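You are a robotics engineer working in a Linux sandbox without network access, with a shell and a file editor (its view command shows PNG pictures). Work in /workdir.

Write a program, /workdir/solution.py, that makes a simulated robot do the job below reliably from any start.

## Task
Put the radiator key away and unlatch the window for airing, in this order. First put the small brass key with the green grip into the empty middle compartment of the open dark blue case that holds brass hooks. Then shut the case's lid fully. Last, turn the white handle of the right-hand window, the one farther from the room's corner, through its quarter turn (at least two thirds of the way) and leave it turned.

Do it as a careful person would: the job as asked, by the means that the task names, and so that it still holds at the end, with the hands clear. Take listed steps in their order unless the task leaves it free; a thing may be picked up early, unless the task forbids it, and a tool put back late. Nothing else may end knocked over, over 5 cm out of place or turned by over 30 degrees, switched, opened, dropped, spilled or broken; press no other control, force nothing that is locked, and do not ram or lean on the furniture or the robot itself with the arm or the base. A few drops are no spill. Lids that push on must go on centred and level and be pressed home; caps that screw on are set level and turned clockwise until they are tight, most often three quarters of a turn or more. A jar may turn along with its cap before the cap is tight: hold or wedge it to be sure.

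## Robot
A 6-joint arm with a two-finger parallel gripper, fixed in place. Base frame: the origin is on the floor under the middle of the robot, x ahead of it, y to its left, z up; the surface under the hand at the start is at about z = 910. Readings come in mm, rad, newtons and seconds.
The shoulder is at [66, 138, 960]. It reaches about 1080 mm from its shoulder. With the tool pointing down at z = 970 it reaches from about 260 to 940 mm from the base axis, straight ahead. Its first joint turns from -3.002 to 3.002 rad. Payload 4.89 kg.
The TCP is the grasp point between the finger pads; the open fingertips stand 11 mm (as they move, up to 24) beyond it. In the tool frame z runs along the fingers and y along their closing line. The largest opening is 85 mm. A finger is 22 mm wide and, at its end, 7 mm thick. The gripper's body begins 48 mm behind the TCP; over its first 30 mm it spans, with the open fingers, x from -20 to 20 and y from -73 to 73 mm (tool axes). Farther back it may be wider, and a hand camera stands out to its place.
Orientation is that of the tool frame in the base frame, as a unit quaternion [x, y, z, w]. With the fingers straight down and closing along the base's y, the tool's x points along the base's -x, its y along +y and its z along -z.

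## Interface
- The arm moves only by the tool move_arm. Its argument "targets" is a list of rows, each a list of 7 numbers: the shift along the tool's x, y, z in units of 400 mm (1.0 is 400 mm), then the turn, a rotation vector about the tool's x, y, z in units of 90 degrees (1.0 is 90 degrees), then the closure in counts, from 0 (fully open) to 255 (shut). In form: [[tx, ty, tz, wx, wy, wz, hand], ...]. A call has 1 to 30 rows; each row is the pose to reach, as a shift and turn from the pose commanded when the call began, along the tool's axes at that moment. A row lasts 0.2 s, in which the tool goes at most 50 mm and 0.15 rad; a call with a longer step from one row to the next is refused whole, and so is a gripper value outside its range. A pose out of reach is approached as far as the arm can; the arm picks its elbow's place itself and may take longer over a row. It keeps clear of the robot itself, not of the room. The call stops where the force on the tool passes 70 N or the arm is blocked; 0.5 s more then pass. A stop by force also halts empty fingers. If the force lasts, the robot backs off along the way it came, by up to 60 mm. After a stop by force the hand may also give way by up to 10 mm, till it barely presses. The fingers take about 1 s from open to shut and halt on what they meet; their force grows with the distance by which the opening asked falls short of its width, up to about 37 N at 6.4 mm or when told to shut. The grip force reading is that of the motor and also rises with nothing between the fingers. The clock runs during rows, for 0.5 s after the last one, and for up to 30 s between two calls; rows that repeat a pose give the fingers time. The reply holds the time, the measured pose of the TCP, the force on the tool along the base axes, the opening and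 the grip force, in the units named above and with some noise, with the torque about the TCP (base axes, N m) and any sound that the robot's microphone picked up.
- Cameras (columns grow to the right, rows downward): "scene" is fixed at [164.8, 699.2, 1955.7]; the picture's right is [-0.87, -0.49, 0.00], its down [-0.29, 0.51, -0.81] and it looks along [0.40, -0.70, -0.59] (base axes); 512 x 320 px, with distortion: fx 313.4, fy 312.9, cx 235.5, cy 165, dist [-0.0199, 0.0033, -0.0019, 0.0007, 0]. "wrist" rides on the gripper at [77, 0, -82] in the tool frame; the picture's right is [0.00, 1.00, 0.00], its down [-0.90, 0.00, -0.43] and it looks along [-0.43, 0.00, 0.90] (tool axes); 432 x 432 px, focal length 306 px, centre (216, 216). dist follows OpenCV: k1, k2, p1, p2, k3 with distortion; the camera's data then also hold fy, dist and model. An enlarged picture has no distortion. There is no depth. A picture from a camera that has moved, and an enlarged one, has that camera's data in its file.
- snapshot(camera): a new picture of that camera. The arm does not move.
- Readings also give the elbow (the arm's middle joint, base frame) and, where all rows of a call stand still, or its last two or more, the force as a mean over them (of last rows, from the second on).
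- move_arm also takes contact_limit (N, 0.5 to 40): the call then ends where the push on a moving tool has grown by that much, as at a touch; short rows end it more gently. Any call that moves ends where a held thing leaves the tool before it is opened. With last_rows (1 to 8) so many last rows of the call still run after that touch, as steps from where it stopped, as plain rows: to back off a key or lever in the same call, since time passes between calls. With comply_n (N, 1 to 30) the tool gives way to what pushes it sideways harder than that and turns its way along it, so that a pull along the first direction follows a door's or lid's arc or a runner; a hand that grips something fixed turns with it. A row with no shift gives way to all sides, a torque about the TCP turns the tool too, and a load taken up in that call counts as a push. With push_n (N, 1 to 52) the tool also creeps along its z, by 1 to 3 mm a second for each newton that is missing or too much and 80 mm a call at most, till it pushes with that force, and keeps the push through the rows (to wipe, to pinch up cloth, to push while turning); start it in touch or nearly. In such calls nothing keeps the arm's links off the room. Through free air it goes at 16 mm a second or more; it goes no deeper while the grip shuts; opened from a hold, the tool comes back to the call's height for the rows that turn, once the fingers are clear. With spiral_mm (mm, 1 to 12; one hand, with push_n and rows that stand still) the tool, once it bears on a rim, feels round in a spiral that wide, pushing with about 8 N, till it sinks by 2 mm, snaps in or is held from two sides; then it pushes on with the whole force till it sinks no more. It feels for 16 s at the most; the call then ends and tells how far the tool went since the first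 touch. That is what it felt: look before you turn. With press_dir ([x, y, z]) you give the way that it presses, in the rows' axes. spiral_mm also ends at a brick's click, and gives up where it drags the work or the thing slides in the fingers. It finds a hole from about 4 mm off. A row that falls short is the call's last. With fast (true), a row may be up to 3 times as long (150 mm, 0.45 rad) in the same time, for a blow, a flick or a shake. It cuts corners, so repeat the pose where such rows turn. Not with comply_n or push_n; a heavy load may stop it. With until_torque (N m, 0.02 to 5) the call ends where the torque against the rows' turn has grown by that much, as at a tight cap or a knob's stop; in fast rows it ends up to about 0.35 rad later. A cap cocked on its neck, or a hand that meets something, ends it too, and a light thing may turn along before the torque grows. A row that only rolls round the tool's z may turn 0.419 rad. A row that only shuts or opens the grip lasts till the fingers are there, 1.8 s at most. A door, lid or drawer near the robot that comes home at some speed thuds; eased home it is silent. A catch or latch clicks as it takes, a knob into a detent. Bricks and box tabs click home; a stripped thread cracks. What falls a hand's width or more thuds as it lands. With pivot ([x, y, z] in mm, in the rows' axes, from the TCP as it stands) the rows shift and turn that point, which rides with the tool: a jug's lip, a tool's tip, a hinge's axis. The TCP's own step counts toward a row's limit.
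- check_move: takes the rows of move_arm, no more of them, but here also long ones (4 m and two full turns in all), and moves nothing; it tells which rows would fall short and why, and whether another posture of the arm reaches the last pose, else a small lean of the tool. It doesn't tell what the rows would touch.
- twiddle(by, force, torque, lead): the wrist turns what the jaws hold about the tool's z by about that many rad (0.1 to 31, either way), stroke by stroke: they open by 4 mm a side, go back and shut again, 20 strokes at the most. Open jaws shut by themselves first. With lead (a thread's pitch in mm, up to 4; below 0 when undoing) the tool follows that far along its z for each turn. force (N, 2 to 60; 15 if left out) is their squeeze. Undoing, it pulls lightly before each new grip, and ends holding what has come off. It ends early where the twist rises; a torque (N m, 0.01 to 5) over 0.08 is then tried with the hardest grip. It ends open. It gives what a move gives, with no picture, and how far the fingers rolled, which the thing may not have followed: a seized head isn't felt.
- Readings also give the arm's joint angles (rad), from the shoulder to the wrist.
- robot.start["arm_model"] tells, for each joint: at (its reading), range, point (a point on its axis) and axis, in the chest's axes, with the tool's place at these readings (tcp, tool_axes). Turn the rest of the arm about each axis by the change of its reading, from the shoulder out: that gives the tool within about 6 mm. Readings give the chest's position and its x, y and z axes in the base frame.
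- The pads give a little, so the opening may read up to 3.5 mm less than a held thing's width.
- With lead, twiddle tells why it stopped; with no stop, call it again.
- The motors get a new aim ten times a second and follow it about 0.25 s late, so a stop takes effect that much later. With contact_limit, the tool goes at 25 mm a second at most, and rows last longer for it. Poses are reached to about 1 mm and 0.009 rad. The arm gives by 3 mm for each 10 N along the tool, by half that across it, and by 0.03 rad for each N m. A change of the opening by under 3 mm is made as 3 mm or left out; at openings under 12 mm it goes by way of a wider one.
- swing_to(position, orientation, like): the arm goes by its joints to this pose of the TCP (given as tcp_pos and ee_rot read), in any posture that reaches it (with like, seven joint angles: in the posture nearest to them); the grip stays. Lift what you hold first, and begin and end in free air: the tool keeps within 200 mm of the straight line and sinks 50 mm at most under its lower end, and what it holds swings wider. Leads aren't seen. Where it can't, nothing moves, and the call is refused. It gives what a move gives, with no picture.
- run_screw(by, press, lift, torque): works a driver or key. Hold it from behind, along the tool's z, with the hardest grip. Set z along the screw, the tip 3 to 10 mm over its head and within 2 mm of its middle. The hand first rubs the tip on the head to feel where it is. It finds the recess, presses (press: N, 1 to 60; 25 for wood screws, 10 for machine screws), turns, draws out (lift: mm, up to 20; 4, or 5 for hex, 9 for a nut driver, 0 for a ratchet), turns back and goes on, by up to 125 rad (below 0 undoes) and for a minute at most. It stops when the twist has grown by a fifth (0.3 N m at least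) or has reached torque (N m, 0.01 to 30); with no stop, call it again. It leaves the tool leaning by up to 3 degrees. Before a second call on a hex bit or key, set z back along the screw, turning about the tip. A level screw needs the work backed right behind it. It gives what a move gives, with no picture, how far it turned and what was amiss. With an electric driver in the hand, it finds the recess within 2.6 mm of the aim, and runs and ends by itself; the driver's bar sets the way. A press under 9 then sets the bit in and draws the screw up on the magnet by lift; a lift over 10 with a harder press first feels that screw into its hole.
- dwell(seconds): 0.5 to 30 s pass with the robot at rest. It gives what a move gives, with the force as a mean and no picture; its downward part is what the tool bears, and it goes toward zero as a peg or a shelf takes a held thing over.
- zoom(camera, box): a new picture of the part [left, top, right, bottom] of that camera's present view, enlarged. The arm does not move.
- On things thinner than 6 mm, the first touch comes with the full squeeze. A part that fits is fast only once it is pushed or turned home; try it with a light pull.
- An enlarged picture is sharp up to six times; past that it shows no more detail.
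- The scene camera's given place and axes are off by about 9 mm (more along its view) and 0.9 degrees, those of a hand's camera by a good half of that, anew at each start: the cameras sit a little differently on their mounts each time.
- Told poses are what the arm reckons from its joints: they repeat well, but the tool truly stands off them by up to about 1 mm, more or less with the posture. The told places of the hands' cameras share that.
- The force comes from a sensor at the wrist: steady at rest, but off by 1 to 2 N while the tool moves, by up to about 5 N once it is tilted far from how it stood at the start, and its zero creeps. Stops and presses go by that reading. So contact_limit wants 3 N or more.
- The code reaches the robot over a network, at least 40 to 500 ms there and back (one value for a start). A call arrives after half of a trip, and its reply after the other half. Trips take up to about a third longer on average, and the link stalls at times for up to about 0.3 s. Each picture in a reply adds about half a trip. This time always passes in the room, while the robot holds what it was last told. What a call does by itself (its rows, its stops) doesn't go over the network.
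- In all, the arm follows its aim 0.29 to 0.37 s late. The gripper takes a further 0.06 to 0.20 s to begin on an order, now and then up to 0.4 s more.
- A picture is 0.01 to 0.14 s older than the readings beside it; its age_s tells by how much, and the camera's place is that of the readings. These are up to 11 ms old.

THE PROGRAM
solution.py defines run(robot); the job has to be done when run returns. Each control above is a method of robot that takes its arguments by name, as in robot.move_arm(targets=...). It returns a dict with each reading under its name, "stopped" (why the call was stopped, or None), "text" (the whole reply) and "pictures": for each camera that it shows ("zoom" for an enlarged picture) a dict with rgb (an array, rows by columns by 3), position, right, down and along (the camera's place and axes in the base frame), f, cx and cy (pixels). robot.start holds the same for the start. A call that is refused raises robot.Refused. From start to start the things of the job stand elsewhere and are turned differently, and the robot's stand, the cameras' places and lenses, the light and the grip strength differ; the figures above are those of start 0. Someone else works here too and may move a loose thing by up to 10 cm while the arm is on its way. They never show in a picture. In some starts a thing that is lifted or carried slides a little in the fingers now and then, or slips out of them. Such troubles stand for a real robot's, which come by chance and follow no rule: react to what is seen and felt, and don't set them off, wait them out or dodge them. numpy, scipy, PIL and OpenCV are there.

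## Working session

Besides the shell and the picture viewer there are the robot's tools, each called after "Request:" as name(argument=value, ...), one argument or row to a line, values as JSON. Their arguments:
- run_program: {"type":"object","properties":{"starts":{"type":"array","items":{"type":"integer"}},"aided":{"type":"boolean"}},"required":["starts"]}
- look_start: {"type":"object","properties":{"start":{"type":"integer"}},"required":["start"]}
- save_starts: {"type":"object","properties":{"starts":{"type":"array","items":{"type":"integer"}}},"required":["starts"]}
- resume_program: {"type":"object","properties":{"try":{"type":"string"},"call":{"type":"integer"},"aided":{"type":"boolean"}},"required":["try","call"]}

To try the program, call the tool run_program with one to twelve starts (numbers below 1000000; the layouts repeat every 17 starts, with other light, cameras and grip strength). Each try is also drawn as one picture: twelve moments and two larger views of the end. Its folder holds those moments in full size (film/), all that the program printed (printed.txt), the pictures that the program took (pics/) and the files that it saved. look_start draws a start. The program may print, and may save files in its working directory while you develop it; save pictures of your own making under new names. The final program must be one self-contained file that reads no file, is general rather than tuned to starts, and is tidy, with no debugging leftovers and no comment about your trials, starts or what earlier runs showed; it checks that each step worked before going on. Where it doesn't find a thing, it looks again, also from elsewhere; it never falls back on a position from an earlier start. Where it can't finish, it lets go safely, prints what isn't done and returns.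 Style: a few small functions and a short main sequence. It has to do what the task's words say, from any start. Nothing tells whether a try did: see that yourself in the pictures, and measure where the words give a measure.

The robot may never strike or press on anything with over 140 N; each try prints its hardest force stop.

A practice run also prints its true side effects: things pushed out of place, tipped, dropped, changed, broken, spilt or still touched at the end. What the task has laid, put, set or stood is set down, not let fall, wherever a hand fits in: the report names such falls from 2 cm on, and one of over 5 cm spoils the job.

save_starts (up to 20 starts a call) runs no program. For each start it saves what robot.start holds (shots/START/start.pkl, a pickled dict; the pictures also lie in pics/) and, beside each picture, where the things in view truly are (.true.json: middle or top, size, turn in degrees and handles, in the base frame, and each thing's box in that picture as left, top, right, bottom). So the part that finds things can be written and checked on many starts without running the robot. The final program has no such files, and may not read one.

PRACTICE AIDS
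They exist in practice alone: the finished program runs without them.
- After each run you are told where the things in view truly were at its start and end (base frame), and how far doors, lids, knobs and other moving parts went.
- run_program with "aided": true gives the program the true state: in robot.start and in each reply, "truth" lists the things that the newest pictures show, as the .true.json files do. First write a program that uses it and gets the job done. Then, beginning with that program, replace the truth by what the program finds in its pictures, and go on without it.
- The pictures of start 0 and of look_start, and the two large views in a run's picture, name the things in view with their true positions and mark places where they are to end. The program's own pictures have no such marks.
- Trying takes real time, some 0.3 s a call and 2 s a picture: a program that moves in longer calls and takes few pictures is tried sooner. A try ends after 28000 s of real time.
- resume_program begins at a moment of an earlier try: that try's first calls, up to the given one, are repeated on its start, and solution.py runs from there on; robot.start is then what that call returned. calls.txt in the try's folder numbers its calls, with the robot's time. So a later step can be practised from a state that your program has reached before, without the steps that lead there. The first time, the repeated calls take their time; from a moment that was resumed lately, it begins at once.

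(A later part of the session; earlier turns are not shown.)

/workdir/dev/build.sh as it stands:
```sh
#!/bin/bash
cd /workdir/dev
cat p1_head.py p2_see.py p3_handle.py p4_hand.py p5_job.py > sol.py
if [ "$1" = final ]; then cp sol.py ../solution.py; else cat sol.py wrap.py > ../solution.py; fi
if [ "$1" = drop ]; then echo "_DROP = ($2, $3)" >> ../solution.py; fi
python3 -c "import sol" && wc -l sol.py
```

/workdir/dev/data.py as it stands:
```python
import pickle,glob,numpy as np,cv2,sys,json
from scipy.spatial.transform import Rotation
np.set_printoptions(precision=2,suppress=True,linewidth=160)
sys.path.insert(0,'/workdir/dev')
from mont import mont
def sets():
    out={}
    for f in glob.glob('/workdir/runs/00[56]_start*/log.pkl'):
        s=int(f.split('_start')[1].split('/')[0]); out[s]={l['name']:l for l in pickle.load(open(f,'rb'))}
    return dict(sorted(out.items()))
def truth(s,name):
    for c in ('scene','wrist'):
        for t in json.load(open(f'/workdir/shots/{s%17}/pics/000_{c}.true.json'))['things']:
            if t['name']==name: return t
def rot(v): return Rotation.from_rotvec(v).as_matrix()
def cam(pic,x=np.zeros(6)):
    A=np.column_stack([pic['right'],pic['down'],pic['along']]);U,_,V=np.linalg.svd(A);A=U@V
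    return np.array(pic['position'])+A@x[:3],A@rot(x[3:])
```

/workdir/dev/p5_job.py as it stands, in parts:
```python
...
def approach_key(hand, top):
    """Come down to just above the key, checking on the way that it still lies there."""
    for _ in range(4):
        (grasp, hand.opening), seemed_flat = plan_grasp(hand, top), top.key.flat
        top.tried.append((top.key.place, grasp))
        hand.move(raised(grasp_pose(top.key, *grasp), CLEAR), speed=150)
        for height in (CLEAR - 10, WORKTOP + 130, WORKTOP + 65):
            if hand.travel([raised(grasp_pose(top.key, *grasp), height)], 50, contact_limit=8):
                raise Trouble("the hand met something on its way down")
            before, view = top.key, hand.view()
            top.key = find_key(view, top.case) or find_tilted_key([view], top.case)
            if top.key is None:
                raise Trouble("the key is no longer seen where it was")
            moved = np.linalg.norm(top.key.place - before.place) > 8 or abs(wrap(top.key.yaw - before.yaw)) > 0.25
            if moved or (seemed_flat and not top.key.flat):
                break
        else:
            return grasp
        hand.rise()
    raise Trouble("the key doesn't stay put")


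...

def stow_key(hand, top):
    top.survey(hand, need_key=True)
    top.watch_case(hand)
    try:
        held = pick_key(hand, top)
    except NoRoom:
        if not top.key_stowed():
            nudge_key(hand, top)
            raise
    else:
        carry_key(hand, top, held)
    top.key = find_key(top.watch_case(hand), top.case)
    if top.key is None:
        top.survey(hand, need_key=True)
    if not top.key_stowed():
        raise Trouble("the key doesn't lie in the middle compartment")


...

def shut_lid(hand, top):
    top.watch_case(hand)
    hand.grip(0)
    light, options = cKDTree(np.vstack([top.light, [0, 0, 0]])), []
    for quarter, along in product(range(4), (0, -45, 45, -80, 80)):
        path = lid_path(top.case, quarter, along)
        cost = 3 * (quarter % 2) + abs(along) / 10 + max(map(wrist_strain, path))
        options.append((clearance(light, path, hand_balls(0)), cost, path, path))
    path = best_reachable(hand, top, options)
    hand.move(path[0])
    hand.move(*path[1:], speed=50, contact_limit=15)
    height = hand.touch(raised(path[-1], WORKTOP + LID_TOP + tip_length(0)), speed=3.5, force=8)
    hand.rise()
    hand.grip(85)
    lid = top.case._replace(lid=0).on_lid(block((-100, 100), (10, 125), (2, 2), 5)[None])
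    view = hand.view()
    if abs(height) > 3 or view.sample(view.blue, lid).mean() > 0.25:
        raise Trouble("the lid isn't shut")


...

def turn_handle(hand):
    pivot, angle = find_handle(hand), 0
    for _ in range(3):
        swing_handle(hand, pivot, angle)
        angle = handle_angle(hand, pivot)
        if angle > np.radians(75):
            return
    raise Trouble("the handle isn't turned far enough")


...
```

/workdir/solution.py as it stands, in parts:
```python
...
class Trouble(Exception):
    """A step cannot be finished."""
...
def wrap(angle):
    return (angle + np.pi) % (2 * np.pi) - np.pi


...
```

Request:
run_program(
  starts=[4021,4024,4020,4036,4031],
  aided=true,
)

```text
start 4021: the program ran to its end; ended at 230 s after 94 calls; force stops 0; side effects: none; picture: runs/025_start4021/film.png
truly, at the start (base frame, mm): radiator key middle [312.0, 182.0, 915.0], turned 7.0 degrees; hook case middle [382.0, 42.0, 928.0], turned 16.0 degrees; hook case lid middle [365.0, 102.0, 1017.0], turned to 86.1 degrees (shut 0.0, open 115.0); second window handle middle [1018.0, 132.0, 1448.0], turned to 0.0 degrees (shut 0.0, open 90.0); work light switch middle [611.0, -14.0, 1084.0], turned to -7.0 degrees (shut -7.0, open 7.0); cup hook middle [457.0, 43.0, 917.0], turned 13.0 degrees; work light middle [662.0, 4.0, 995.0], turned -70.0 degrees; battery pack middle [688.0, 14.0, 953.0], turned -70.0 degrees
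truly, at the end (base frame, mm): hook case middle [382.0, 42.0, 928.0], turned 16.0 degrees; hook case lid middle [383.0, 40.0, 949.0], turned to -0.0 degrees (shut 0.0, open 115.0); second window handle middle [1018.0, 101.0, 1471.0], turned to 89.2 degrees (shut 0.0, open 90.0); second window middle [1066.0, -92.0, 1459.0], turned to 0.0 degrees (shut 0.0, open 55.0)
truly, parts that move: hook case lid turns from 0 (shut) to 115 (open) degrees: 86.1 at the start, -0 to 86.1 on the way, -0 at the end; second window handle turns from 0 (shut) to 90 (open) degrees: 0 at the start, 0 to 89.2 on the way, 89.2 at the end; work light switch turns from -7 (shut) to 7 (open) degrees: -7 at the start, -7 to -7 on the way, -7 at the end; left window unit door turns from 0 (shut) to 100 (open) degrees: 0 at the start, 0 to 0 on the way, 0 at the end; laser measure key slides from 0 (shut) to 4 (open) mm: -0 at the start, -0 to -0 on the way, -0 at the end; second window turns from 0 (shut) to 55 (open) degrees: 0 at the start, 0 to 0 on the way, 0 at the end
stage 0 -87 25
Done: the key is in the case, the lid is shut and the handle is turned.

start 4024: the program ran to its end; ended at 219 s after 96 calls; force stops 0; side effects: none; picture: runs/025_start4024/film.png
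truly, at the start (base frame, mm): radiator key middle [360.0, 19.0, 915.0], turned -4.0 degrees; hook case middle [378.0, -204.0, 928.0], turned -7.0 degrees; hook case lid middle [387.0, -125.0, 1016.0], turned to 100.0 degrees (shut 0.0, open 115.0); second window handle middle [1018.0, 32.0, 1448.0], turned to 0.0 degrees (shut 0.0, open 90.0); work light switch middle [611.0, -114.0, 1084.0], turned to -7.0 degrees (shut -7.0, open 7.0); work light middle [662.0, -96.0, 995.0], turned -70.0 degrees; battery pack middle [688.0, -86.0, 953.0], turned -70.0 degrees
truly, at the end (base frame, mm): hook case middle [377.0, -204.0, 928.0], turned -7.0 degrees; hook case lid middle [377.0, -206.0, 949.0], turned to -0.0 degrees (shut 0.0, open 115.0); second window handle middle [1018.0, 1.0, 1471.0], turned to 89.2 degrees (shut 0.0, open 90.0); second window middle [1066.0, -192.0, 1459.0], turned to 0.0 degrees (shut 0.0, open 55.0)
truly, parts that move: hook case lid turns from 0 (shut) to 115 (open) degrees: 100 at the start, -0 to 100 on the way, -0 at the end; second window handle turns from 0 (shut) to 90 (open) degrees: 0 at the start, 0 to 89.2 on the way, 89.2 at the end; work light switch turns from -7 (shut) to 7 (open) degrees: -7 at the start, -7 to -7 on the way, -7 at the end; left window unit door turns from 0 (shut) to 100 (open) degrees: 0 at the start, 0 to 0 on the way, 0 at the end; second window turns from 0 (shut) to 55 (open) degrees: 0 at the start, 0 to 0 on the way, 0 at the end
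stage 130 0 60
Done: the key is in the case, the lid is shut and the handle is turned.

start 4020: the program ran to its end; ended at 256 s after 96 calls; force stops 0; side effects: none; picture: runs/025_start4020/film.png
truly, at the start (base frame, mm): radiator key middle [452.0, 136.0, 915.0], turned -174.0 degrees; hook case middle [427.0, -70.0, 928.0], turned 41.0 degrees; hook case lid middle [374.0, -10.0, 1016.0], turned to 100.0 degrees (shut 0.0, open 115.0); second window handle middle [1018.0, 82.0, 1448.0], turned to 0.0 degrees (shut 0.0, open 90.0); work light middle [662.0, -46.0, 995.0], turned -70.0 degrees; cup hook middle [467.0, -7.0, 917.0], turned 42.0 degrees; cup hook middle [494.0, -36.0, 917.0], turned 39.0 degrees; battery pack middle [688.0, -36.0, 953.0], turned -70.0 degrees
truly, at the end (base frame, mm): hook case middle [425.0, -68.0, 928.0], turned 41.0 degrees; hook case lid middle [427.0, -69.0, 949.0], turned to -0.0 degrees (shut 0.0, open 115.0); second window handle middle [1019.0, 51.0, 1471.0], turned to 89.6 degrees (shut 0.0, open 90.0); second window middle [1066.0, -142.0, 1459.0], turned to 0.1 degrees (shut 0.0, open 55.0)
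truly, parts that move: hook case lid turns from 0 (shut) to 115 (open) degrees: 100 at the start, -0 to 100 on the way, -0 at the end; second window handle turns from 0 (shut) to 90 (open) degrees: 0 at the start, 0 to 89.6 on the way, 89.6 at the end; work light switch turns from -7 (shut) to 7 (open) degrees: -7 at the start, -7 to -7 on the way, -7 at the end; sink tap turns from 0 (shut) to 60 (open) degrees: 0 at the start, 0 to 0 on the way, 0 at the end; left window unit door turns from 0 (shut) to 100 (open) degrees: 0 at the start, 0 to 0 on the way, 0 at the end; second window turns from 0 (shut) to 55 (open) degrees: 0 at the start, 0 to 0.1 on the way, 0.1 at the end
stage 0 -87 150
Done: the key is in the case, the lid is shut and the handle is turned.

start 4036: the program ran to its end; ended at 270 s after 97 calls; force stops 0; side effects: none; picture: runs/025_start4036/film.png
truly, at the start (base frame, mm): radiator key middle [496.0, 9.0, 915.0], turned -17.0 degrees; hook case middle [375.0, -136.0, 928.0], turned 18.0 degrees; hook case lid middle [350.0, -60.0, 1016.0], turned to 100.0 degrees (shut 0.0, open 115.0); second window handle middle [1018.0, 32.0, 1448.0], turned to 0.0 degrees (shut 0.0, open 90.0); work light switch middle [611.0, -114.0, 1084.0], turned to -7.0 degrees (shut -7.0, open 7.0); work light middle [662.0, -96.0, 995.0], turned -70.0 degrees; cup hook middle [436.0, -93.0, 917.0], turned 19.0 degrees; battery pack middle [688.0, -86.0, 953.0], turned -70.0 degrees; cup hook middle [450.0, -131.0, 917.0], turned 16.0 degrees
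truly, at the end (base frame, mm): hook case middle [374.0, -134.0, 928.0], turned 19.0 degrees; hook case lid middle [375.0, -136.0, 949.0], turned to -0.0 degrees (shut 0.0, open 115.0); second window handle middle [1018.0, 1.0, 1471.0], turned to 89.3 degrees (shut 0.0, open 90.0); second window middle [1066.0, -192.0, 1459.0], turned to 0.0 degrees (shut 0.0, open 55.0)
truly, parts that move: hook case lid turns from 0 (shut) to 115 (open) degrees: 100 at the start, -0 to 100.1 on the way, -0 at the end; second window handle turns from 0 (shut) to 90 (open) degrees: 0 at the start, 0 to 89.3 on the way, 89.3 at the end; work light switch turns from -7 (shut) to 7 (open) degrees: -7 at the start, -7 to -7 on the way, -7 at the end; left window unit door turns from 0 (shut) to 100 (open) degrees: 0 at the start, 0 to 0 on the way, 0 at the end; laser measure key slides from 0 (shut) to 4 (open) mm: -0 at the start, -0 to -0 on the way, -0 at the end; second window turns from 0 (shut) to 55 (open) degrees: 0 at the start, 0 to 0 on the way, 0 at the end
stage 20 -87 -35
Done: the key is in the case, the lid is shut and the handle is turned.

start 4031: the program ran to its end; ended at 223 s after 96 calls; force stops 0; side effects: none; picture: runs/025_start4031/film.png
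truly, at the start (base frame, mm): radiator key middle [480.0, 95.0, 915.0], turned -56.0 degrees; hook case middle [380.0, -26.0, 928.0], turned -174.0 degrees; hook case lid middle [389.0, -105.0, 1016.0], turned to 100.0 degrees (shut 0.0, open 115.0); second window handle middle [1018.0, 132.0, 1448.0], turned to 0.0 degrees (shut 0.0, open 90.0); work light switch middle [611.0, -14.0, 1084.0], turned to -7.0 degrees (shut -7.0, open 7.0); work light middle [662.0, 4.0, 995.0], turned -70.0 degrees; cup hook middle [447.0, 15.0, 917.0], turned -171.0 degrees; battery pack middle [688.0, 14.0, 953.0], turned -70.0 degrees; cup hook middle [450.0, -17.0, 917.0], turned -173.0 degrees; cup hook middle [455.0, -52.0, 917.0], turned -176.0 degrees
truly, at the end (base frame, mm): hook case middle [380.0, -29.0, 928.0], turned -173.0 degrees; hook case lid middle [380.0, -26.0, 949.0], turned to -0.0 degrees (shut 0.0, open 115.0); second window handle middle [1019.0, 101.0, 1471.0], turned to 89.4 degrees (shut 0.0, open 90.0); second window middle [1066.0, -92.0, 1459.0], turned to 0.1 degrees (shut 0.0, open 55.0)
truly, parts that move: hook case lid turns from 0 (shut) to 115 (open) degrees: 100 at the start, -0 to 100 on the way, -0 at the end; second window handle turns from 0 (shut) to 90 (open) degrees: 0 at the start, 0 to 89.4 on the way, 89.4 at the end; work light switch turns from -7 (shut) to 7 (open) degrees: -7 at the start, -7 to -7 on the way, -7 at the end; second window turns from 0 (shut) to 55 (open) degrees: 0 at the start, 0 to 0.1 on the way, 0.1 at the end
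stage 0 -88 45
Done: the key is in the case, the lid is shut and the handle is turned.
```

```bash
cd /workdir/dev; mkdir -p v5; cp p*.py v5/; ./build.sh; python3 -c "print(4998%17)"
```

```text
924 sol.py
0
```

Request:
run_program(
  starts=[4998,4999,5000,5001,5002,5003,5004,5005,5014],
  aided=true,
)

```text
start 4998: the program ran to its end; ended at 152 s after 61 calls; force stops 0; side effects: none; picture: runs/026_start4998/film.png
truly, at the start (base frame, mm): radiator key middle [355.0, 67.0, 915.0], turned -5.0 degrees; hook case middle [434.0, -80.0, 928.0], turned 5.0 degrees; hook case lid middle [427.0, -1.0, 1016.0], turned to 100.0 degrees (shut 0.0, open 115.0); second window handle middle [1018.0, 32.0, 1448.0], turned to 0.0 degrees (shut 0.0, open 90.0); work light switch middle [611.0, -114.0, 1084.0], turned to -7.0 degrees (shut -7.0, open 7.0); cup hook middle [504.0, -53.0, 917.0], turned 6.0 degrees; work light middle [662.0, -96.0, 995.0], turned -70.0 degrees; cup hook middle [508.0, -93.0, 917.0], turned 3.0 degrees; battery pack middle [688.0, -86.0, 953.0], turned -70.0 degrees; cup hook middle [364.0, -87.0, 917.0], turned 5.0 degrees; cup hook middle [366.0, -119.0, 917.0], turned 7.0 degrees
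truly, at the end (base frame, mm): hook case middle [434.0, -80.0, 928.0], turned 5.0 degrees; hook case lid middle [434.0, -82.0, 949.0], turned to -0.0 degrees (shut 0.0, open 115.0); second window handle middle [1018.0, 1.0, 1471.0], turned to 89.2 degrees (shut 0.0, open 90.0); second window middle [1066.0, -192.0, 1459.0], turned to 0.0 degrees (shut 0.0, open 55.0)
truly, parts that move: hook case lid turns from 0 (shut) to 115 (open) degrees: 100 at the start, -0 to 100 on the way, -0 at the end; second window handle turns from 0 (shut) to 90 (open) degrees: 0 at the start, 0 to 89.2 on the way, 89.2 at the end; work light switch turns from -7 (shut) to 7 (open) degrees: -7 at the start, -7 to -7 on the way, -7 at the end; left window unit door turns from 0 (shut) to 100 (open) degrees: 0 at the start, 0 to 0 on the way, 0 at the end; second window turns from 0 (shut) to 55 (open) degrees: 0 at the start, 0 to 0 on the way, 0 at the end
Done: the key is in the case, the lid is shut and the handle is turned.

start 4999: the program ran to its end; ended at 144 s after 61 calls; force stops 0; side effects: none; picture: runs/026_start4999/film.png
truly, at the start (base frame, mm): radiator key middle [611.0, 128.0, 915.0], turned 138.0 degrees; hook case middle [449.0, 109.0, 928.0], turned 113.0 degrees; hook case lid middle [376.0, 78.0, 1016.0], turned to 100.0 degrees (shut 0.0, open 115.0); second window handle middle [1018.0, 32.0, 1448.0], turned to 0.0 degrees (shut 0.0, open 90.0); cup hook middle [438.0, 183.0, 917.0], turned 111.0 degrees; cup hook middle [401.0, 167.0, 917.0], turned 114.0 degrees; cup hook middle [507.0, 57.0, 917.0], turned 115.0 degrees; cup hook middle [478.0, 44.0, 917.0], turned 113.0 degrees; work light switch middle [611.0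, -114.0, 1084.0], turned to -7.0 degrees (shut -7.0, open 7.0); cup hook middle [446.0, 30.0, 917.0], turned 111.0 degrees; work light middle [662.0, -96.0, 995.0], turned -70.0 degrees; battery pack middle [688.0, -86.0, 953.0], turned -70.0 degrees; sink tap middle [835.0, 374.0, 992.0], turned to 0.0 degrees (shut 0.0, open 60.0)
truly, at the end (base frame, mm): hook case lid middle [451.0, 110.0, 949.0], turned to -0.0 degrees (shut 0.0, open 115.0); second window handle middle [1019.0, 1.0, 1471.0], turned to 89.2 degrees (shut 0.0, open 90.0); second window middle [1066.0, -192.0, 1459.0], turned to 0.1 degrees (shut 0.0, open 55.0)
truly, parts that move: hook case lid turns from 0 (shut) to 115 (open) degrees: 100 at the start, -0 to 100 on the way, -0 at the end; second window handle turns from 0 (shut) to 90 (open) degrees: 0 at the start, 0 to 89.2 on the way, 89.2 at the end; work light switch turns from -7 (shut) to 7 (open) degrees: -7 at the start, -7 to -7 on the way, -7 at the end; sink tap turns from 0 (shut) to 60 (open) degrees: 0 at the start, 0 to 0 on the way, 0 at the end; second window turns from 0 (shut) to 55 (open) degrees: 0 at the start, 0 to 0.1 on the way, 0.1 at the end
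Done: the key is in the case, the lid is shut and the handle is turned.

start 5000: the program ran to its end; ended at 140 s after 61 calls; force stops 0; side effects: none; picture: runs/026_start5000/film.png
truly, at the start (base frame, mm): radiator key middle [480.0, 95.0, 915.0], turned -56.0 degrees; hook case middle [380.0, -26.0, 928.0], turned -174.0 degrees; hook case lid middle [389.0, -105.0, 1016.0], turned to 100.0 degrees (shut 0.0, open 115.0); second window handle middle [1018.0, 132.0, 1448.0], turned to 0.0 degrees (shut 0.0, open 90.0); work light switch middle [611.0, -14.0, 1084.0], turned to -7.0 degrees (shut -7.0, open 7.0); work light middle [662.0, 4.0, 995.0], turned -70.0 degrees; cup hook middle [447.0, 15.0, 917.0], turned -171.0 degrees; battery pack middle [688.0, 14.0, 953.0], turned -70.0 degrees; cup hook middle [450.0, -17.0, 917.0], turned -173.0 degrees; cup hook middle [455.0, -52.0, 917.0], turned -176.0 degrees
truly, at the end (base frame, mm): hook case middle [380.0, -26.0, 928.0], turned -174.0 degrees; hook case lid middle [380.0, -24.0, 949.0], turned to -0.0 degrees (shut 0.0, open 115.0); second window handle middle [1019.0, 101.0, 1471.0], turned to 88.8 degrees (shut 0.0, open 90.0); second window middle [1066.0, -92.0, 1459.0], turned to 0.1 degrees (shut 0.0, open 55.0)
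truly, parts that move: hook case lid turns from 0 (shut) to 115 (open) degrees: 100 at the start, -0 to 100 on the way, -0 at the end; second window handle turns from 0 (shut) to 90 (open) degrees: 0 at the start, 0 to 88.8 on the way, 88.8 at the end; work light switch turns from -7 (shut) to 7 (open) degrees: -7 at the start, -7 to -7 on the way, -7 at the end; left window unit door turns from 0 (shut) to 100 (open) degrees: 0 at the start, 0 to 0 on the way, 0 at the end; second window turns from 0 (shut) to 55 (open) degrees: 0 at the start, 0 to 0.1 on the way, 0.1 at the end
Done: the key is in the case, the lid is shut and the handle is turned.

start 5001: the program ran to its end; ended at 194 s after 84 calls; force stops 0; side effects: none; picture: runs/026_start5001/film.png
truly, at the start (base frame, mm): radiator key middle [535.0, 217.0, 915.0], turned 177.0 degrees; hook case middle [378.0, -49.0, 928.0], turned -172.0 degrees; hook case lid middle [389.0, -128.0, 1016.0], turned to 100.0 degrees (shut 0.0, open 115.0); second window handle middle [1018.0, 132.0, 1448.0], turned to 0.0 degrees (shut 0.0, open 90.0); work light switch middle [611.0, -14.0, 1084.0], turned to -7.0 degrees (shut -7.0, open 7.0); work light middle [662.0, 4.0, 995.0], turned -70.0 degrees; battery pack middle [688.0, 14.0, 953.0], turned -70.0 degrees; cup hook middle [444.0, -6.0, 917.0], turned -170.0 degrees; cup hook middle [448.0, -38.0, 917.0], turned -172.0 degrees; cup hook middle [453.0, -73.0, 917.0], turned -175.0 degrees
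truly, at the end (base frame, mm): hook case middle [378.0, -49.0, 928.0], turned -172.0 degrees; hook case lid middle [378.0, -47.0, 949.0], turned to -0.0 degrees (shut 0.0, open 115.0); second window handle middle [1019.0, 101.0, 1471.0], turned to 89.4 degrees (shut 0.0, open 90.0); second window middle [1066.0, -92.0, 1459.0], turned to 0.1 degrees (shut 0.0, open 55.0)
truly, parts that move: hook case lid turns from 0 (shut) to 115 (open) degrees: 100 at the start, -0 to 100 on the way, -0 at the end; second window handle turns from 0 (shut) to 90 (open) degrees: 0 at the start, 0 to 89.4 on the way, 89.4 at the end; work light switch turns from -7 (shut) to 7 (open) degrees: -7 at the start, -7 to -7 on the way, -7 at the end; laser measure key slides from 0 (shut) to 4 (open) mm: -0 at the start, -0 to -0 on the way, -0 at the end; sink tap turns from 0 (shut) to 60 (open) degrees: 0 at the start, 0 to 0 on the way, 0 at the end; left window unit door turns from 0 (shut) to 100 (open) degrees: 0 at the start, 0 to 0 on the way, 0 at the end; second window turns from 0 (shut) to 55 (open) degrees: 0 at the start, 0 to 0.1 on the way, 0.1 at the end
Trouble: the fingers didn't shut on the key
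Done: the key is in the case, the lid is shut and the handle is turned.

start 5002: the program ran to its end; ended at 143 s after 61 calls; force stops 0; side effects: none; picture: runs/026_start5002/film.png
truly, at the start (base frame, mm): radiator key middle [545.0, 173.0, 915.0], turned -58.0 degrees; hook case middle [364.0, 223.0, 928.0], turned -98.0 degrees; hook case lid middle [444.0, 213.0, 1016.0], turned to 100.3 degrees (shut 0.0, open 115.0); second window handle middle [1018.0, 132.0, 1448.0], turned to 0.0 degrees (shut 0.0, open 90.0); work light switch middle [611.0, -14.0, 1084.0], turned to -7.0 degrees (shut -7.0, open 7.0); work light middle [662.0, 4.0, 995.0], turned -70.0 degrees; battery pack middle [688.0, 14.0, 953.0], turned -70.0 degrees; cup hook middle [368.0, 148.0, 917.0], turned -98.0 degrees; cup hook middle [406.0, 288.0, 917.0], turned -101.0 degrees; laser measure middle [370.0, -260.0, 924.0], turned 2.0 degrees
truly, at the end (base frame, mm): hook case middle [364.0, 223.0, 928.0], turned -98.0 degrees; hook case lid middle [362.0, 224.0, 949.0], turned to -0.0 degrees (shut 0.0, open 115.0); second window handle middle [1018.0, 101.0, 1471.0], turned to 89.4 degrees (shut 0.0, open 90.0); second window middle [1066.0, -92.0, 1459.0], turned to 0.0 degrees (shut 0.0, open 55.0)
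truly, parts that move: hook case lid turns from 0 (shut) to 115 (open) degrees: 100.3 at the start, -0 to 100.4 on the way, -0 at the end; second window handle turns from 0 (shut) to 90 (open) degrees: 0 at the start, 0 to 89.4 on the way, 89.4 at the end; work light switch turns from -7 (shut) to 7 (open) degrees: -7 at the start, -7 to -7 on the way, -7 at the end; sink tap turns from 0 (shut) to 60 (open) degrees: 0 at the start, 0 to 0 on the way, 0 at the end; second window turns from 0 (shut) to 55 (open) degrees: 0 at the start, 0 to 0 on the way, 0 at the end
Done: the key is in the case, the lid is shut and the handle is turned.

start 5003: the program ran to its end; ended at 137 s after 60 calls; force stops 0; side effects: none; picture: runs/026_start5003/film.png
truly, at the start (base frame, mm): radiator key middle [570.0, 105.0, 915.0], turned 73.0 degrees; hook case middle [397.0, 13.0, 928.0], turned 0.0 degrees; hook case lid middle [396.0, 86.0, 1017.0], turned to 94.6 degrees (shut 0.0, open 115.0); second window handle middle [1018.0, 32.0, 1448.0], turned to 0.0 degrees (shut 0.0, open 90.0); work light switch middle [611.0, -114.0, 1084.0], turned to -7.0 degrees (shut -7.0, open 7.0); cup hook middle [468.0, 34.0, 917.0], turned 1.0 degrees; cup hook middle [468.0, -6.0, 917.0], turned -2.0 degrees; work light middle [662.0, -96.0, 995.0], turned -70.0 degrees; battery pack middle [688.0, -86.0, 953.0], turned -70.0 degrees
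truly, at the end (base frame, mm): hook case middle [397.0, 13.0, 928.0], turned 0.0 degrees; hook case lid middle [397.0, 10.0, 949.0], turned to -0.0 degrees (shut 0.0, open 115.0); second window handle middle [1020.0, 2.0, 1471.0], turned to 89.3 degrees (shut 0.0, open 90.0); second window middle [1066.0, -192.0, 1459.0], turned to 0.2 degrees (shut 0.0, open 55.0)
truly, parts that move: hook case lid turns from 0 (shut) to 115 (open) degrees: 94.6 at the start, -0 to 94.6 on the way, -0 at the end; second window handle turns from 0 (shut) to 90 (open) degrees: 0 at the start, 0 to 89.3 on the way, 89.3 at the end; work light switch turns from -7 (shut) to 7 (open) degrees: -7 at the start, -7 to -7 on the way, -7 at the end; sink tap turns from 0 (shut) to 60 (open) degrees: 0 at the start, 0 to 0 on the way, 0 at the end; second window turns from 0 (shut) to 55 (open) degrees: 0 at the start, 0 to 0.2 on the way, 0.2 at the end
Done: the key is in the case, the lid is shut and the handle is turned.

start 5004: the program ran to its end; ended at 154 s after 61 calls; force stops 0; side effects: none; picture: runs/026_start5004/film.png
truly, at the start (base frame, mm): radiator key middle [522.0, 96.0, 915.0], turned 19.0 degrees; hook case middle [435.0, -67.0, 928.0], turned -104.0 degrees; hook case lid middle [512.0, -87.0, 1016.0], turned to 100.0 degrees (shut 0.0, open 115.0); second window handle middle [1018.0, 32.0, 1448.0], turned to 0.0 degrees (shut 0.0, open 90.0); work light switch middle [611.0, -114.0, 1084.0], turned to -7.0 degrees (shut -7.0, open 7.0); cup hook middle [486.0, -6.0, 917.0], turned -107.0 degrees; cup hook middle [451.0, 2.0, 917.0], turned -104.0 degrees; cup hook middle [420.0, 10.0, 917.0], turned -102.0 degrees; work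 light middle [662.0, -96.0, 995.0], turned -70.0 degrees; battery pack middle [688.0, -86.0, 953.0], turned -70.0 degrees; cup hook middle [438.0, -142.0, 917.0], turned -103.0 degrees; cup hook middle [399.0, -133.0, 917.0], turned -106.0 degrees
truly, at the end (base frame, mm): hook case middle [435.0, -67.0, 928.0], turned -104.0 degrees; hook case lid middle [433.0, -66.0, 949.0], turned to -0.0 degrees (shut 0.0, open 115.0); second window handle middle [1020.0, 2.0, 1471.0], turned to 89.1 degrees (shut 0.0, open 90.0); second window middle [1067.0, -192.0, 1459.0], turned to 0.3 degrees (shut 0.0, open 55.0)
truly, parts that move: hook case lid turns from 0 (shut) to 115 (open) degrees: 100 at the start, -0 to 100 on the way, -0 at the end; second window handle turns from 0 (shut) to 90 (open) degrees: 0 at the start, 0 to 89.1 on the way, 89.1 at the end; work light switch turns from -7 (shut) to 7 (open) degrees: -7 at the start, -7 to -7 on the way, -7 at the end; laser measure key slides from 0 (shut) to 4 (open) mm: -0 at the start, -0 to -0 on the way, -0 at the end; sink tap turns from 0 (shut) to 60 (open) degrees: 0 at the start, 0 to 0 on the way, 0 at the end; second window turns from 0 (shut) to 55 (open) degrees: 0 at the start, 0 to 0.3 on the way, 0.3 at the end
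Done: the key is in the case, the lid is shut and the handle is turned.

start 5005: the program ran to its end; ended at 223 s after 81 calls; force stops 0; side effects: none; picture: runs/026_start5005/film.png
truly, at the start (base frame, mm): radiator key middle [496.0, 9.0, 915.0], turned -17.0 degrees; hook case middle [375.0, -136.0, 928.0], turned 18.0 degrees; hook case lid middle [350.0, -60.0, 1016.0], turned to 100.0 degrees (shut 0.0, open 115.0); second window handle middle [1018.0, 32.0, 1448.0], turned to 0.0 degrees (shut 0.0, open 90.0); work light switch middle [611.0, -114.0, 1084.0], turned to -7.0 degrees (shut -7.0, open 7.0); work light middle [662.0, -96.0, 995.0], turned -70.0 degrees; battery pack middle [688.0, -86.0, 953.0], turned -70.0 degrees; cup hook middle [450.0, -131.0, 917.0], turned 16.0 degrees
truly, at the end (base frame, mm): hook case middle [375.0, -136.0, 928.0], turned 19.0 degrees; hook case lid middle [376.0, -138.0, 949.0], turned to -0.0 degrees (shut 0.0, open 115.0); second window handle middle [1019.0, 2.0, 1471.0], turned to 89.2 degrees (shut 0.0, open 90.0); second window middle [1066.0, -192.0, 1459.0], turned to 0.2 degrees (shut 0.0, open 55.0)
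truly, parts that move: hook case lid turns from 0 (shut) to 115 (open) degrees: 100 at the start, -0 to 100 on the way, -0 at the end; second window handle turns from 0 (shut) to 90 (open) degrees: 0 at the start, 0 to 89.2 on the way, 89.2 at the end; work light switch turns from -7 (shut) to 7 (open) degrees: -7 at the start, -7 to -7 on the way, -7 at the end; sink tap turns from 0 (shut) to 60 (open) degrees: 0 at the start, 0 to 0 on the way, 0 at the end; left window unit door turns from 0 (shut) to 100 (open) degrees: 0 at the start, 0 to 0 on the way, 0 at the end; second window turns from 0 (shut) to 55 (open) degrees: 0 at the start, 0 to 0.2 on the way, 0.2 at the end
Trouble: the key is no longer seen where it was
Done: the key is in the case, the lid is shut and the handle is turned.

start 5014: the program ran to its end; ended at 215 s after 88 calls; force stops 0; side effects: none; picture: runs/026_start5014/film.png
truly, at the start (base frame, mm): radiator key middle [606.0, 251.0, 915.0], turned 97.0 degrees; hook case middle [368.0, 61.0, 928.0], turned -136.0 degrees; hook case lid middle [423.0, 3.0, 1016.0], turned to 100.0 degrees (shut 0.0, open 115.0); second window handle middle [968.0, 182.0, 1448.0], turned to 0.0 degrees (shut 0.0, open 90.0); work light switch middle [561.0, 36.0, 1084.0], turned to -7.0 degrees (shut -7.0, open 7.0); cup hook middle [396.0, 134.0, 917.0], turned -134.0 degrees; cup hook middle [418.0, 111.0, 917.0], turned -136.0 degrees; cup hook middle [443.0, 86.0, 917.0], turned -139.0 degrees; cup hook middle [303.0, 25.0, 917.0], turned -138.0 degrees; work light middle [612.0, 54.0, 995.0], turned -70.0 degrees; cup hook middle [331.0, -4.0, 917.0], turned -135.0 degrees; battery pack middle [638.0, 64.0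, 953.0], turned -70.0 degrees
truly, at the end (base frame, mm): hook case middle [368.0, 61.0, 928.0], turned -136.0 degrees; hook case lid middle [367.0, 63.0, 949.0], turned to -0.0 degrees (shut 0.0, open 115.0); second window handle middle [969.0, 151.0, 1471.0], turned to 89.2 degrees (shut 0.0, open 90.0); second window middle [1016.0, -42.0, 1459.0], turned to 0.1 degrees (shut 0.0, open 55.0)
truly, parts that move: hook case lid turns from 0 (shut) to 115 (open) degrees: 100 at the start, -0 to 100 on the way, -0 at the end; second window handle turns from 0 (shut) to 90 (open) degrees: 0 at the start, 0 to 89.2 on the way, 89.2 at the end; work light switch turns from -7 (shut) to 7 (open) degrees: -7 at the start, -7 to -7 on the way, -7 at the end; sink tap turns from 0 (shut) to 60 (open) degrees: 0 at the start, 0 to 0 on the way, 0 at the end; second window turns from 0 (shut) to 55 (open) degrees: 0 at the start, 0 to 0.1 on the way, 0.1 at the end
Trouble: the key can't be taken while it stands upright
Done: the key is in the case, the lid is shut and the handle is turned.
```

```bash
cd /workdir/dev; for r in 5014 5001 5005; do echo == $r; python3 show.py 026_start$r 2>&1 | cut -c1-190 | grep -v "check_move\|PIC\|survey\|find_light\|find_front\|case_match\|white\|calib" | awk '/shut_lid/{exit} {print}' | head -48; done
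```

```text
== 5014
      = fit_case (369.99 62.20 -2.38 1.74)
      = find_key ([606.55 242.4  915.  ] 1.72 1.00)
10 watch_case 19.7 [363.1, 69.1, 1199.9] g 85.2  
      = fit_case (369.21 61.83 -2.36 1.75)
      = plan_grasp ((0.00 32.00 0.00) 46.00)
13 pick_key/approach_key 26.4 [606.1, 243.3, 1155.2] g 46.4  
14 pick_key/approach_key 27.9 [606.0, 242.0, 1145.4] g 46.4  
      = find_key ([607.37 240.41 915.  ] 1.69 1.00)
16 pick_key/approach_key 33.2 [607.8, 241.4, 1039.9] g 46.4  
      = find_key ([607.4  240.15 915.  ] 1.67 1.00)
18 pick_key/approach_key 37.1 [608.1, 239.6, 974.7] g 46.4  key:[657, 274, 915],141,t0 case:[368, 61, 928],-136,t0 lid:100.0 handle:0.0
      = find_key None
      = find_tilted_key ([675.22 271.99 915.  ] 2.54 0.00)
20 pick_key/approach_key/rise 39.7 [607.9, 239.8, 1154.9] g 46.4  
22 nudge_key 53.2 [652.6, 287.1, 1155.4] g 0.0  
23 nudge_key 60.0 [653.8, 287.0, 1011.3] g 0.0  
24 nudge_key 63.2 [653.1, 287.6, 956.0] g 0.0  
25 nudge_key 66.0 [681.8, 267.5, 956.2] g 0.0  
26 nudge_key 67.8 [681.7, 267.7, 996.2] g 0.0  
27 back_off 70.4 [681.4, 267.4, 1155.0] g 0.0  
      = fit_case (369.71 61.98 -2.37 1.74)
      = find_key ([685.66 279.12 915.  ] 2.60 1.00)
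37 watch_case 92.2 [362.2, 70.5, 1199.5] g 85.2  
      = fit_case (369.37 61.56 -2.37 1.74)
      = plan_grasp ((3.14 32.00 0.00) 46.00)
40 pick_key/approach_key 98.5 [684.7, 280.1, 1155.5] g 46.4  
41 pick_key/approach_key 100.0 [686.0, 279.2, 1145.1] g 46.4  
      = find_key ([686.19 278.46 915.  ] 2.61 1.00)
43 pick_key/approach_key 105.3 [686.2, 277.9, 1040.2] g 46.4  
      = find_key ([686.38 277.84 915.  ] 2.63 1.00)
45 pick_key/approach_key 109.2 [686.5, 278.1, 974.3] g 46.4  
      = find_key ([686.53 277.06 915.  ] 2.65 1.00)
47 pick_key/touch 113.7 [687.0, 277.4, 931.4] g 46.4 stopped in row 18: the force on the tool changed by as much as was ask 
48 pick_key 114.8 [686.9, 276.3, 934.1] g 46.4  
49 pick_key/grip 116.6 [686.9, 276.3, 934.2] g 32.0  key:[676, 282, 915],153,t0 case:[368, 61, 928],-136,t0 lid:100.0 handle:0.0
      = plan_release [373.75  71.4  938.33   0.77   0.     0.  ]
51 carry_key 123.8 [373.4, 71.6, 979.0] g 32.0  key:[365, 63, 960],-135,t0 case:[368, 61, 928],-136,t0 lid:100.0 handle:0.0
53 carry_key/set_down/touch 127.8 [373.9, 71.7, 938.4] g 32.0 stopped in row 16: the force on the tool changed by as much as was ask key:[365, 63, 919],-135,t0 case:[368, 61, 928],-136,t0 li
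54 carry_key/set_down/grip 129.2 [373.9, 71.7, 938.4] g 38.8  
55 carry_key/set_down 131.2 [373.3, 71.8, 983.4] g 38.8  
56 carry_key/set_down/rise 133.4 [373.8, 72.5, 1154.7] g 38.8  
57 watch_case 134.8 [362.8, 68.9, 1200.2] g 38.8  
      = fit_case (369.40 61.60 -2.37 1.75)
      = find_key ([373.63  72.39 919.  ] -2.36 1.00)
59 watch_case 136.8 [361.9, 69.0, 1200.3] g 38.8  
      = fit_case (369.38 61.66 -2.37 1.75)
61 grip 139.6 [362.0, 68.9, 1200.3] g 0.0  
== 5001
      = fit_case (376.83 -50.38 -3.01 1.73)
      = find_key ([545.75 216.58 915.  ] 3.12 1.00)
10 watch_case 21.0 [376.2, -41.2, 1199.7] g 85.1  
      = fit_case (377.89 -49.53 -3.01 1.73)
      = plan_grasp ((3.14 32.00 0.00) 46.00)
13 pick_key/approach_key 27.3 [545.0, 217.2, 1155.0] g 46.5  
14 pick_key/approach_key 28.7 [546.1, 216.4, 1145.6] g 46.5  
      = find_key ([545.89 216.72 915.  ] 3.10 1.00)
16 pick_key/approach_key 34.3 [546.0, 216.5, 1039.8] g 46.5  
      = find_key ([546.35 216.55 915.  ] 3.10 1.00)
18 pick_key/approach_key 38.2 [546.4, 216.7, 975.0] g 46.5  
      = find_key ([546.82 216.62 915.  ] 3.11 1.00)
20 pick_key/touch 42.6 [546.3, 216.8, 931.8] g 46.5 stopped in row 17: the force on the tool changed by as much as was ask key:[499, 180, 915],162,t0 case:[378, -49, 928],-172,t0 lid:100.0 h
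21 pick_key 43.9 [547.0, 216.4, 934.3] g 46.5  
22 pick_key/grip 45.7 [546.9, 216.5, 934.2] g 0.0  
23 back_off 49.2 [546.7, 215.6, 1155.5] g 0.0  
      = fit_case (376.66 -50.52 -3.01 1.73)
      = find_key ([509.73 177.11 915.  ] 2.81 1.00)
33 watch_case 70.3 [375.6, -40.0, 1199.1] g 85.1  
      = fit_case (376.71 -49.74 -3.01 1.72)
      = plan_grasp ((3.14 32.00 0.00) 46.00)
36 pick_key/approach_key 75.9 [510.2, 176.6, 1155.5] g 46.5  
37 pick_key/approach_key 77.4 [510.3, 176.5, 1145.0] g 46.5  
      = find_key ([509.67 176.84 915.  ] 2.84 1.00)
39 pick_key/approach_key 83.0 [509.5, 177.0, 1040.0] g 46.5  
      = find_key ([509.98 176.92 915.  ] 2.85 1.00)
41 pick_key/approach_key 87.0 [509.6, 177.1, 975.2] g 46.5  
      = find_key ([510.78 176.81 915.  ] 2.85 1.00)
43 pick_key/touch 91.5 [511.3, 176.8, 931.6] g 46.5 stopped in row 17: the force on the tool changed by as much as was ask 
44 pick_key 92.7 [510.3, 177.3, 934.5] g 46.5  
45 pick_key/grip 94.6 [510.7, 177.0, 934.6] g 32.0  key:[499, 180, 915],163,t0 case:[378, -49, 928],-172,t0 lid:100.0 handle:0.0
      = plan_release [386.09 -44.45 938.33   0.13   0.     0.  ]
47 carry_key 100.4 [386.0, -44.6, 979.3] g 32.0  key:[375, -46, 960],-172,t0 case:[378, -49, 928],-172,t0 lid:100.0 handle:0.0
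49 carry_key/set_down/touch 104.5 [386.4, -44.7, 938.8] g 32.0 stopped in row 16: the force on the tool changed by as much as was ask key:[375, -46, 919],-172,t0 case:[378, -49, 928],-172,t0
50 carry_key/set_down/grip 106.0 [386.4, -44.7, 938.8] g 38.9  
51 carry_key/set_down 108.0 [386.4, -44.9, 983.1] g 38.9  
52 carry_key/set_down/rise 110.3 [386.2, -44.3, 1155.2] g 38.9  
53 watch_case 111.8 [375.5, -39.8, 1200.7] g 38.9  
      = fit_case (376.86 -49.99 -3.01 1.72)
      = find_key ([386.29 -45.17 919.  ] -3.00 1.00)
55 watch_case 114.0 [375.6, -39.6, 1199.5] g 38.9  
      = fit_case (376.76 -49.67 -3.00 1.73)
57 grip 117.1 [375.6, -39.5, 1199.4] g 0.0  
== 5005
      = fit_case (371.74 -134.06 0.32 1.74)
      = find_key ([483.62  13.6  915.  ] 5.99 1.00)
10 watch_case 24.7 [375.0, -143.8, 1200.7] g 85.2  
      = fit_case (373.69 -133.69 0.32 1.72)
      = plan_grasp ((-1.57 40.00 -0.35) 54.00)
13 pick_key/approach_key 34.0 [518.3, 89.1, 1154.0] g 54.5  
14 pick_key/approach_key 35.7 [517.7, 85.8, 1144.8] g 54.5  
      = find_key ([485.29  14.14 915.  ] 5.98 1.00)
16 pick_key/approach_key 42.2 [508.2, 50.0, 1040.3] g 54.5  
      = find_key ([484.86  13.74 915.  ] 5.98 1.00)
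18 pick_key/approach_key 47.1 [501.6, 26.6, 974.9] g 54.5  key:[546, 4, 915],-34,t0 case:[375, -136, 928],18,t0 lid:100.0 handle:0.0
      = find_key None
      = find_tilted_key None
20 back_off 51.2 [520.0, 89.1, 1155.1] g 54.5  
      = fit_case (372.00 -133.47 0.32 1.74)
      = find_key ([582.3    8.62 915.  ] -0.86 1.00)
30 watch_case 78.3 [376.1, -143.4, 1199.9] g 85.2  
      = fit_case (372.86 -134.01 0.33 1.72)
      = plan_grasp ((0.00 32.00 -0.17) 46.00)
33 pick_key/approach_key 85.3 [557.7, 37.6, 1153.6] g 46.5  
34 pick_key/approach_key 87.0 [558.8, 35.4, 1145.3] g 46.5  
      = find_key ([582.67   9.05 915.  ] -0.83 1.00)
36 pick_key/approach_key 93.5 [570.4, 22.4, 1040.1] g 46.5  
      = find_key ([582.77   8.93 915.  ] -0.84 1.00)
38 pick_key/approach_key 98.5 [578.8, 13.2, 975.2] g 46.5  
      = find_key ([583.08   8.6  915.  ] -0.83 1.00)
40 pick_key/touch 103.7 [584.3, 7.6, 932.9] g 46.5 stopped in row 17: the force on the tool changed by as much as was ask 
41 pick_key 105.3 [583.8, 8.2, 935.7] g 46.5  
42 pick_key/grip 107.3 [583.7, 8.4, 935.9] g 32.0  key:[591, -1, 915],-48,t0 case:[375, -136, 928],18,t0 lid:100.0 handle:0.0
      = plan_release [ 365.5  -140.72  939.89    0.33   -0.17    0.  ]
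44 carry_key 115.1 [358.4, -143.7, 981.8] g 32.0  key:[369, -141, 958],19,t3 case:[375, -136, 928],18,t0 lid:100.0 handle:0.0
46 carry_key/set_down/touch 119.7 [365.1, -141.1, 943.5] g 32.0 stopped in row 15: the force on the tool changed by as much as was ask key:[375, -138, 920],19,t3 case:[375, -136, 928],18,t0 
47 carry_key/set_down/grip 121.5 [365.1, -141.0, 943.5] g 38.8  key:[375, -138, 919],18,t0 case:[375, -136, 928],19,t0 lid:100.0 handle:0.0
48 carry_key/set_down 124.0 [357.8, -143.4, 984.9] g 38.8  
49 carry_key/set_down/rise 126.5 [330.0, -152.3, 1155.0] g 38.8  
50 watch_case 128.2 [376.5, -144.0, 1199.5] g 38.8  
      = fit_case (373.02 -134.11 0.32 1.72)
      = find_key ([ 364.15 -140.07  919.  ] 0.34 1.00)
52 watch_case 131.4 [375.8, -143.2, 1200.6] g 38.8  
      = fit_case (372.70 -134.46 0.32 1.73)
54 grip 134.9 [375.8, -143.2, 1200.6] g 0.0  
```

```bash
cd /workdir/dev; python3 - <<'E'
s=open('p5_job.py').read()
old=s[s.index("            if top.key is None:\n                raise Trouble(\"the key is no longer seen"):s.index("                break\n        else:\n            return grasp")]
new='''            shift = np.linalg.norm(top.key.place - before.place) if top.key else np.inf
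            if shift > 20:
                raise Trouble("the key is no longer seen where it was")
            if shift > 8 or abs(wrap(top.key.yaw - before.yaw)) > 0.25 or (seemed_flat and not top.key.flat):
'''
s=s.replace(old,new)
s=s.replace('''def stow_key(hand, top):
''','''def stow_key(hand, top):
    """Put the key into the middle compartment and see that it lies there."""
''')
s=s.replace('''def shut_lid(hand, top):
''','''def shut_lid(hand, top):
    """Push the lid over, press it home, then check its height by touch and its top by sight."""
''')
s=s.replace('''def turn_handle(hand):
''','''def turn_handle(hand):
    """Turn the handle through its quarter turn and measure how far it stays turned."""
''')
open('p5_job.py','w').write(s)
E
./build.sh final; awk 'length>120{print FILENAME": "FNR}' ../solution.py; python3 -m pyflakes ../solution.py 2>&1 | head; grep -n -i "truth\|open(\|pickle\|debug\|start [0-9]\|layout\|trial" ../solution.py; sed -n '/^# -* step 1/,/^# -* step 2/p' ../solution.py
```

```text
927 sol.py
python3.13: No module named pyflakes
# ---------------------------------------------------------------- step 1: the key

KEY_BALLS = np.array([[0, -11, 0, 8], [0, 0, 0, 8], [0, 11, 0, 8], [14, 0, 0, 5], [27, 0, 0, 5]])
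GRASPS = [(0, 32), (np.pi, 32), (QUARTER, 40), (-QUARTER, 40)]      # the hand's yaw from the stem, width held


def grasp_pose(key, twist, width, pitch):
    """The pose with the fingers shut round the key and their tips just off what it lies on."""
    pose = hand_pose(key.to_base([11.6 if width == 40 else 0, 0, 0]), key.yaw + twist, pitch)
    tips = tool_axes(pose) @ [-5 * np.sign(pitch), 0, tip_length(width)]
    pose[:3] -= tips + Z * (4 - 6 * abs(np.sin(pitch)))
    return pose


def way_down(pose):
    return between([raised(pose, CLEAR), pose], 25, 1)


def plan_grasp(hand, top):
    """The grasp, and the opening before it, that keep best clear of everything; rather one not yet tried here."""
    obstacles, options = top.obstacles(), []
    if not top.key.flat and obstacles.query(top.key.place)[0] > 36:
        raise NoRoom("the key can't be taken while it stands upright")
    grasps = GRASPS if top.key.flat else GRASPS[:2]
    tried = [grasp for place, grasp in top.tried if np.linalg.norm(place - top.key.place) < 15]
    for (twist, width), pitch, slack in product(grasps, np.radians(np.arange(-30, 41, 10)), (14, 8)):
        pose = grasp_pose(top.key, twist, width, pitch)
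        room = clearance(obstacles, way_down(pose), np.vstack([hand_balls(width), hand_balls(width + slack)]))
        cost = 40 * pitch ** 2 + width / 2 - 1.2 * slack + wrist_strain(pose)
        cost += sum(20 if other[2] == pitch else 10 for other in tried if other[0] == twist)
        options.append((room, cost, [raised(pose, CLEAR), pose], ((twist, width, pitch), width + slack)))
    return best_reachable(hand, top, options)


def approach_key(hand, top):
    """Come down to just above the key, checking on the way that it still lies there."""
    for _ in range(4):
        (grasp, hand.opening), seemed_flat = plan_grasp(hand, top), top.key.flat
        top.tried.append((top.key.place, grasp))
        hand.move(raised(grasp_pose(top.key, *grasp), CLEAR), speed=150)
        for height in (CLEAR - 10, WORKTOP + 130, WORKTOP + 65):
            if hand.travel([raised(grasp_pose(top.key, *grasp), height)], 50, contact_limit=8):
                raise Trouble("the hand met something on its way down")
            before, view = top.key, hand.view()
            top.key = find_key(view, top.case) or find_tilted_key([view], top.case)
            shift = np.linalg.norm(top.key.place - before.place) if top.key else np.inf
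            if shift > 20:
                raise Trouble("the key is no longer seen where it was")
            if shift > 8 or abs(wrap(top.key.yaw - before.yaw)) > 0.25 or (seemed_flat and not top.key.flat):
                break
        else:
            return grasp
        hand.rise()
    raise Trouble("the key doesn't stay put")


def pick_key(hand, top):
    """Shut the fingers on the key; returns its balls in the tool frame."""
    twist, width, pitch = approach_key(hand, top)
    pose = grasp_pose(top.key, twist, width, pitch)
    lift = (tip_length(width) - tip_length(hand.gap)) * np.cos(pitch) + 1
    on_hooks = top.key.place[2] > WORKTOP + 5 + CASE_FLOOR / 2
    if not -6 < hand.touch(raised(pose, pose[2] - lift)) < (9 if on_hooks else 5):
        raise Trouble("the fingers didn't come down beside the key")
    hand.move(raised(pose, hand.pose[2] + lift), speed=20)
    hand.grip(0)
    if abs(hand.gap - width) > 4:
        raise Trouble("the fingers didn't shut on the key")
    return np.c_[(top.key.to_base(KEY_BALLS[:, :3]) - pose[:3]) @ tool_axes(pose), KEY_BALLS[:, 3]]


def plan_release(hand, top, held, balls):
    """The pose that rests the held key in the middle compartment with the most room all round."""
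    obstacles, options = top.obstacles(), []
    for along, across, twist in product((-10, -5, 0, 5, 10), range(0, -30, -4), np.arange(4) * QUARTER):
        spot = top.case.to_base([along, across, CASE_FLOOR + 5])
        pose = hand_pose(spot, top.case.yaw + twist, np.clip(hand.pose[4], -0.35, 0.35))
        middles = held[:, :3] @ tool_axes(pose).T
        pose[:3] -= [*middles[1, :2], middles[:, 2].min()]
        cost = abs(across) / 20 + wrist_strain(pose) + abs(pose[3] - hand.pose[3])
        options.append((clearance(obstacles, way_down(pose)[::-2], balls), cost, [raised(pose, CLEAR), pose], pose))
    return best_reachable(hand, top, options)


def low_path(top, start, end, balls):
    """The lowest way from one pose to just above another that keeps well clear of everything."""
    obstacles = top.obstacles()
    for z in np.linspace(WORKTOP + 85, CLEAR, 6):
        across = [raised(start, z), raised(end, z)]
        if clearance(obstacles, between(across, 15, 0.15), balls) > 14:
            break
    return [*across, raised(end, end[2] + 42)]


def set_down(hand, pose):
    """Lower the key till it is felt to rest at this pose, and only then let it go."""
    if not -7 < hand.touch(pose) < 18 and hand.holding:
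        raise Trouble("the key didn't come to rest at the height expected")
    hand.grip(hand.gap + 7)
    hand.move(raised(hand.pose, max(hand.pose[2], pose[2] + 45)), speed=50)
    hand.rise()


def carry_key(hand, top, held):
    """Set the held key down in the middle compartment or, failing that, where it came from."""
    origin, balls = hand.pose, np.vstack([hand_balls(hand.gap + 7), held])
    goal = plan_release(hand, top, held, balls)
    try:
        hand.move(*low_path(top, origin, goal, balls), speed=150)
        if case_match([hand.view()], top.case) < 0.5:
            raise Trouble("the case is no longer seen where it was")
        set_down(hand, goal)
    except Trouble:
        if hand.holding:
            hand.rise()
            hand.move(raised(origin, CLEAR), raised(origin, origin[2] + 60), speed=150)
            set_down(hand, origin)
        raise


def nudge_key(hand, top):
    """Push the key toward free space with the shut fingertips; if it stands upright, that lays it flat."""
    key, obstacles, options = top.key, top.obstacles(), []
    middle = key.to_base([7, 0, -1] if key.flat else [0, 0, 17])
    for heading, twist, pitch in product(np.arange(24) * QUARTER / 6, np.arange(4) * QUARTER, (0, -0.4, 0.4)):
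        way = turn(Z * (key.yaw + heading)) @ X
        start = hand_pose(middle - (38 if key.flat else 27) * way, key.yaw + heading + twist, pitch)
        start[:3] -= tool_axes(start) @ [-9 * np.sign(pitch), 0, tip_length(0)]
        end = start + np.r_[(55 if key.flat else 35) * way, 0, 0, 0]
        path = [raised(start, CLEAR), start, end, raised(end, CLEAR)]
        freedom = obstacles.query(middle + 40 * way + np.outer([0, 60, 120], Z))[0].clip(max=60).sum()
        cost = 40 * pitch ** 2 + wrist_strain(start) - freedom / 2 + (0 if key.flat else 60 * abs(np.sin(heading)))
        track = middle + np.outer([0, 15, 30, 45], way)
        distances = obstacles.query(track)[0].clip(max=25)
        if track[-1, 0] > top.front + 35 and distances.min() > distances[0] - 3:
            options.append((clearance(obstacles, between(path, 25, 1), hand_balls(0)), cost, path, path))
    path, hand.opening = best_reachable(hand, top, options), 0
    hand.move(path[0], speed=150)
    hand.move(path[1], speed=25, contact_limit=5)
    hand.travel([path[2]], 20, contact_limit=8)
    hand.move(raised(hand.pose, hand.pose[2] + 40), speed=50)


def stow_key(hand, top):
    """Put the key into the middle compartment and see that it lies there."""
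    top.survey(hand, need_key=True)
    top.watch_case(hand)
    try:
        held = pick_key(hand, top)
    except NoRoom:
        if not top.key_stowed():
            nudge_key(hand, top)
            raise
    else:
        carry_key(hand, top, held)
    top.key = find_key(top.watch_case(hand), top.case)
    if top.key is None:
        top.survey(hand, need_key=True)
    if not top.key_stowed():
        raise Trouble("the key doesn't lie in the middle compartment")


# ---------------------------------------------------------------- step 2: the lid
```

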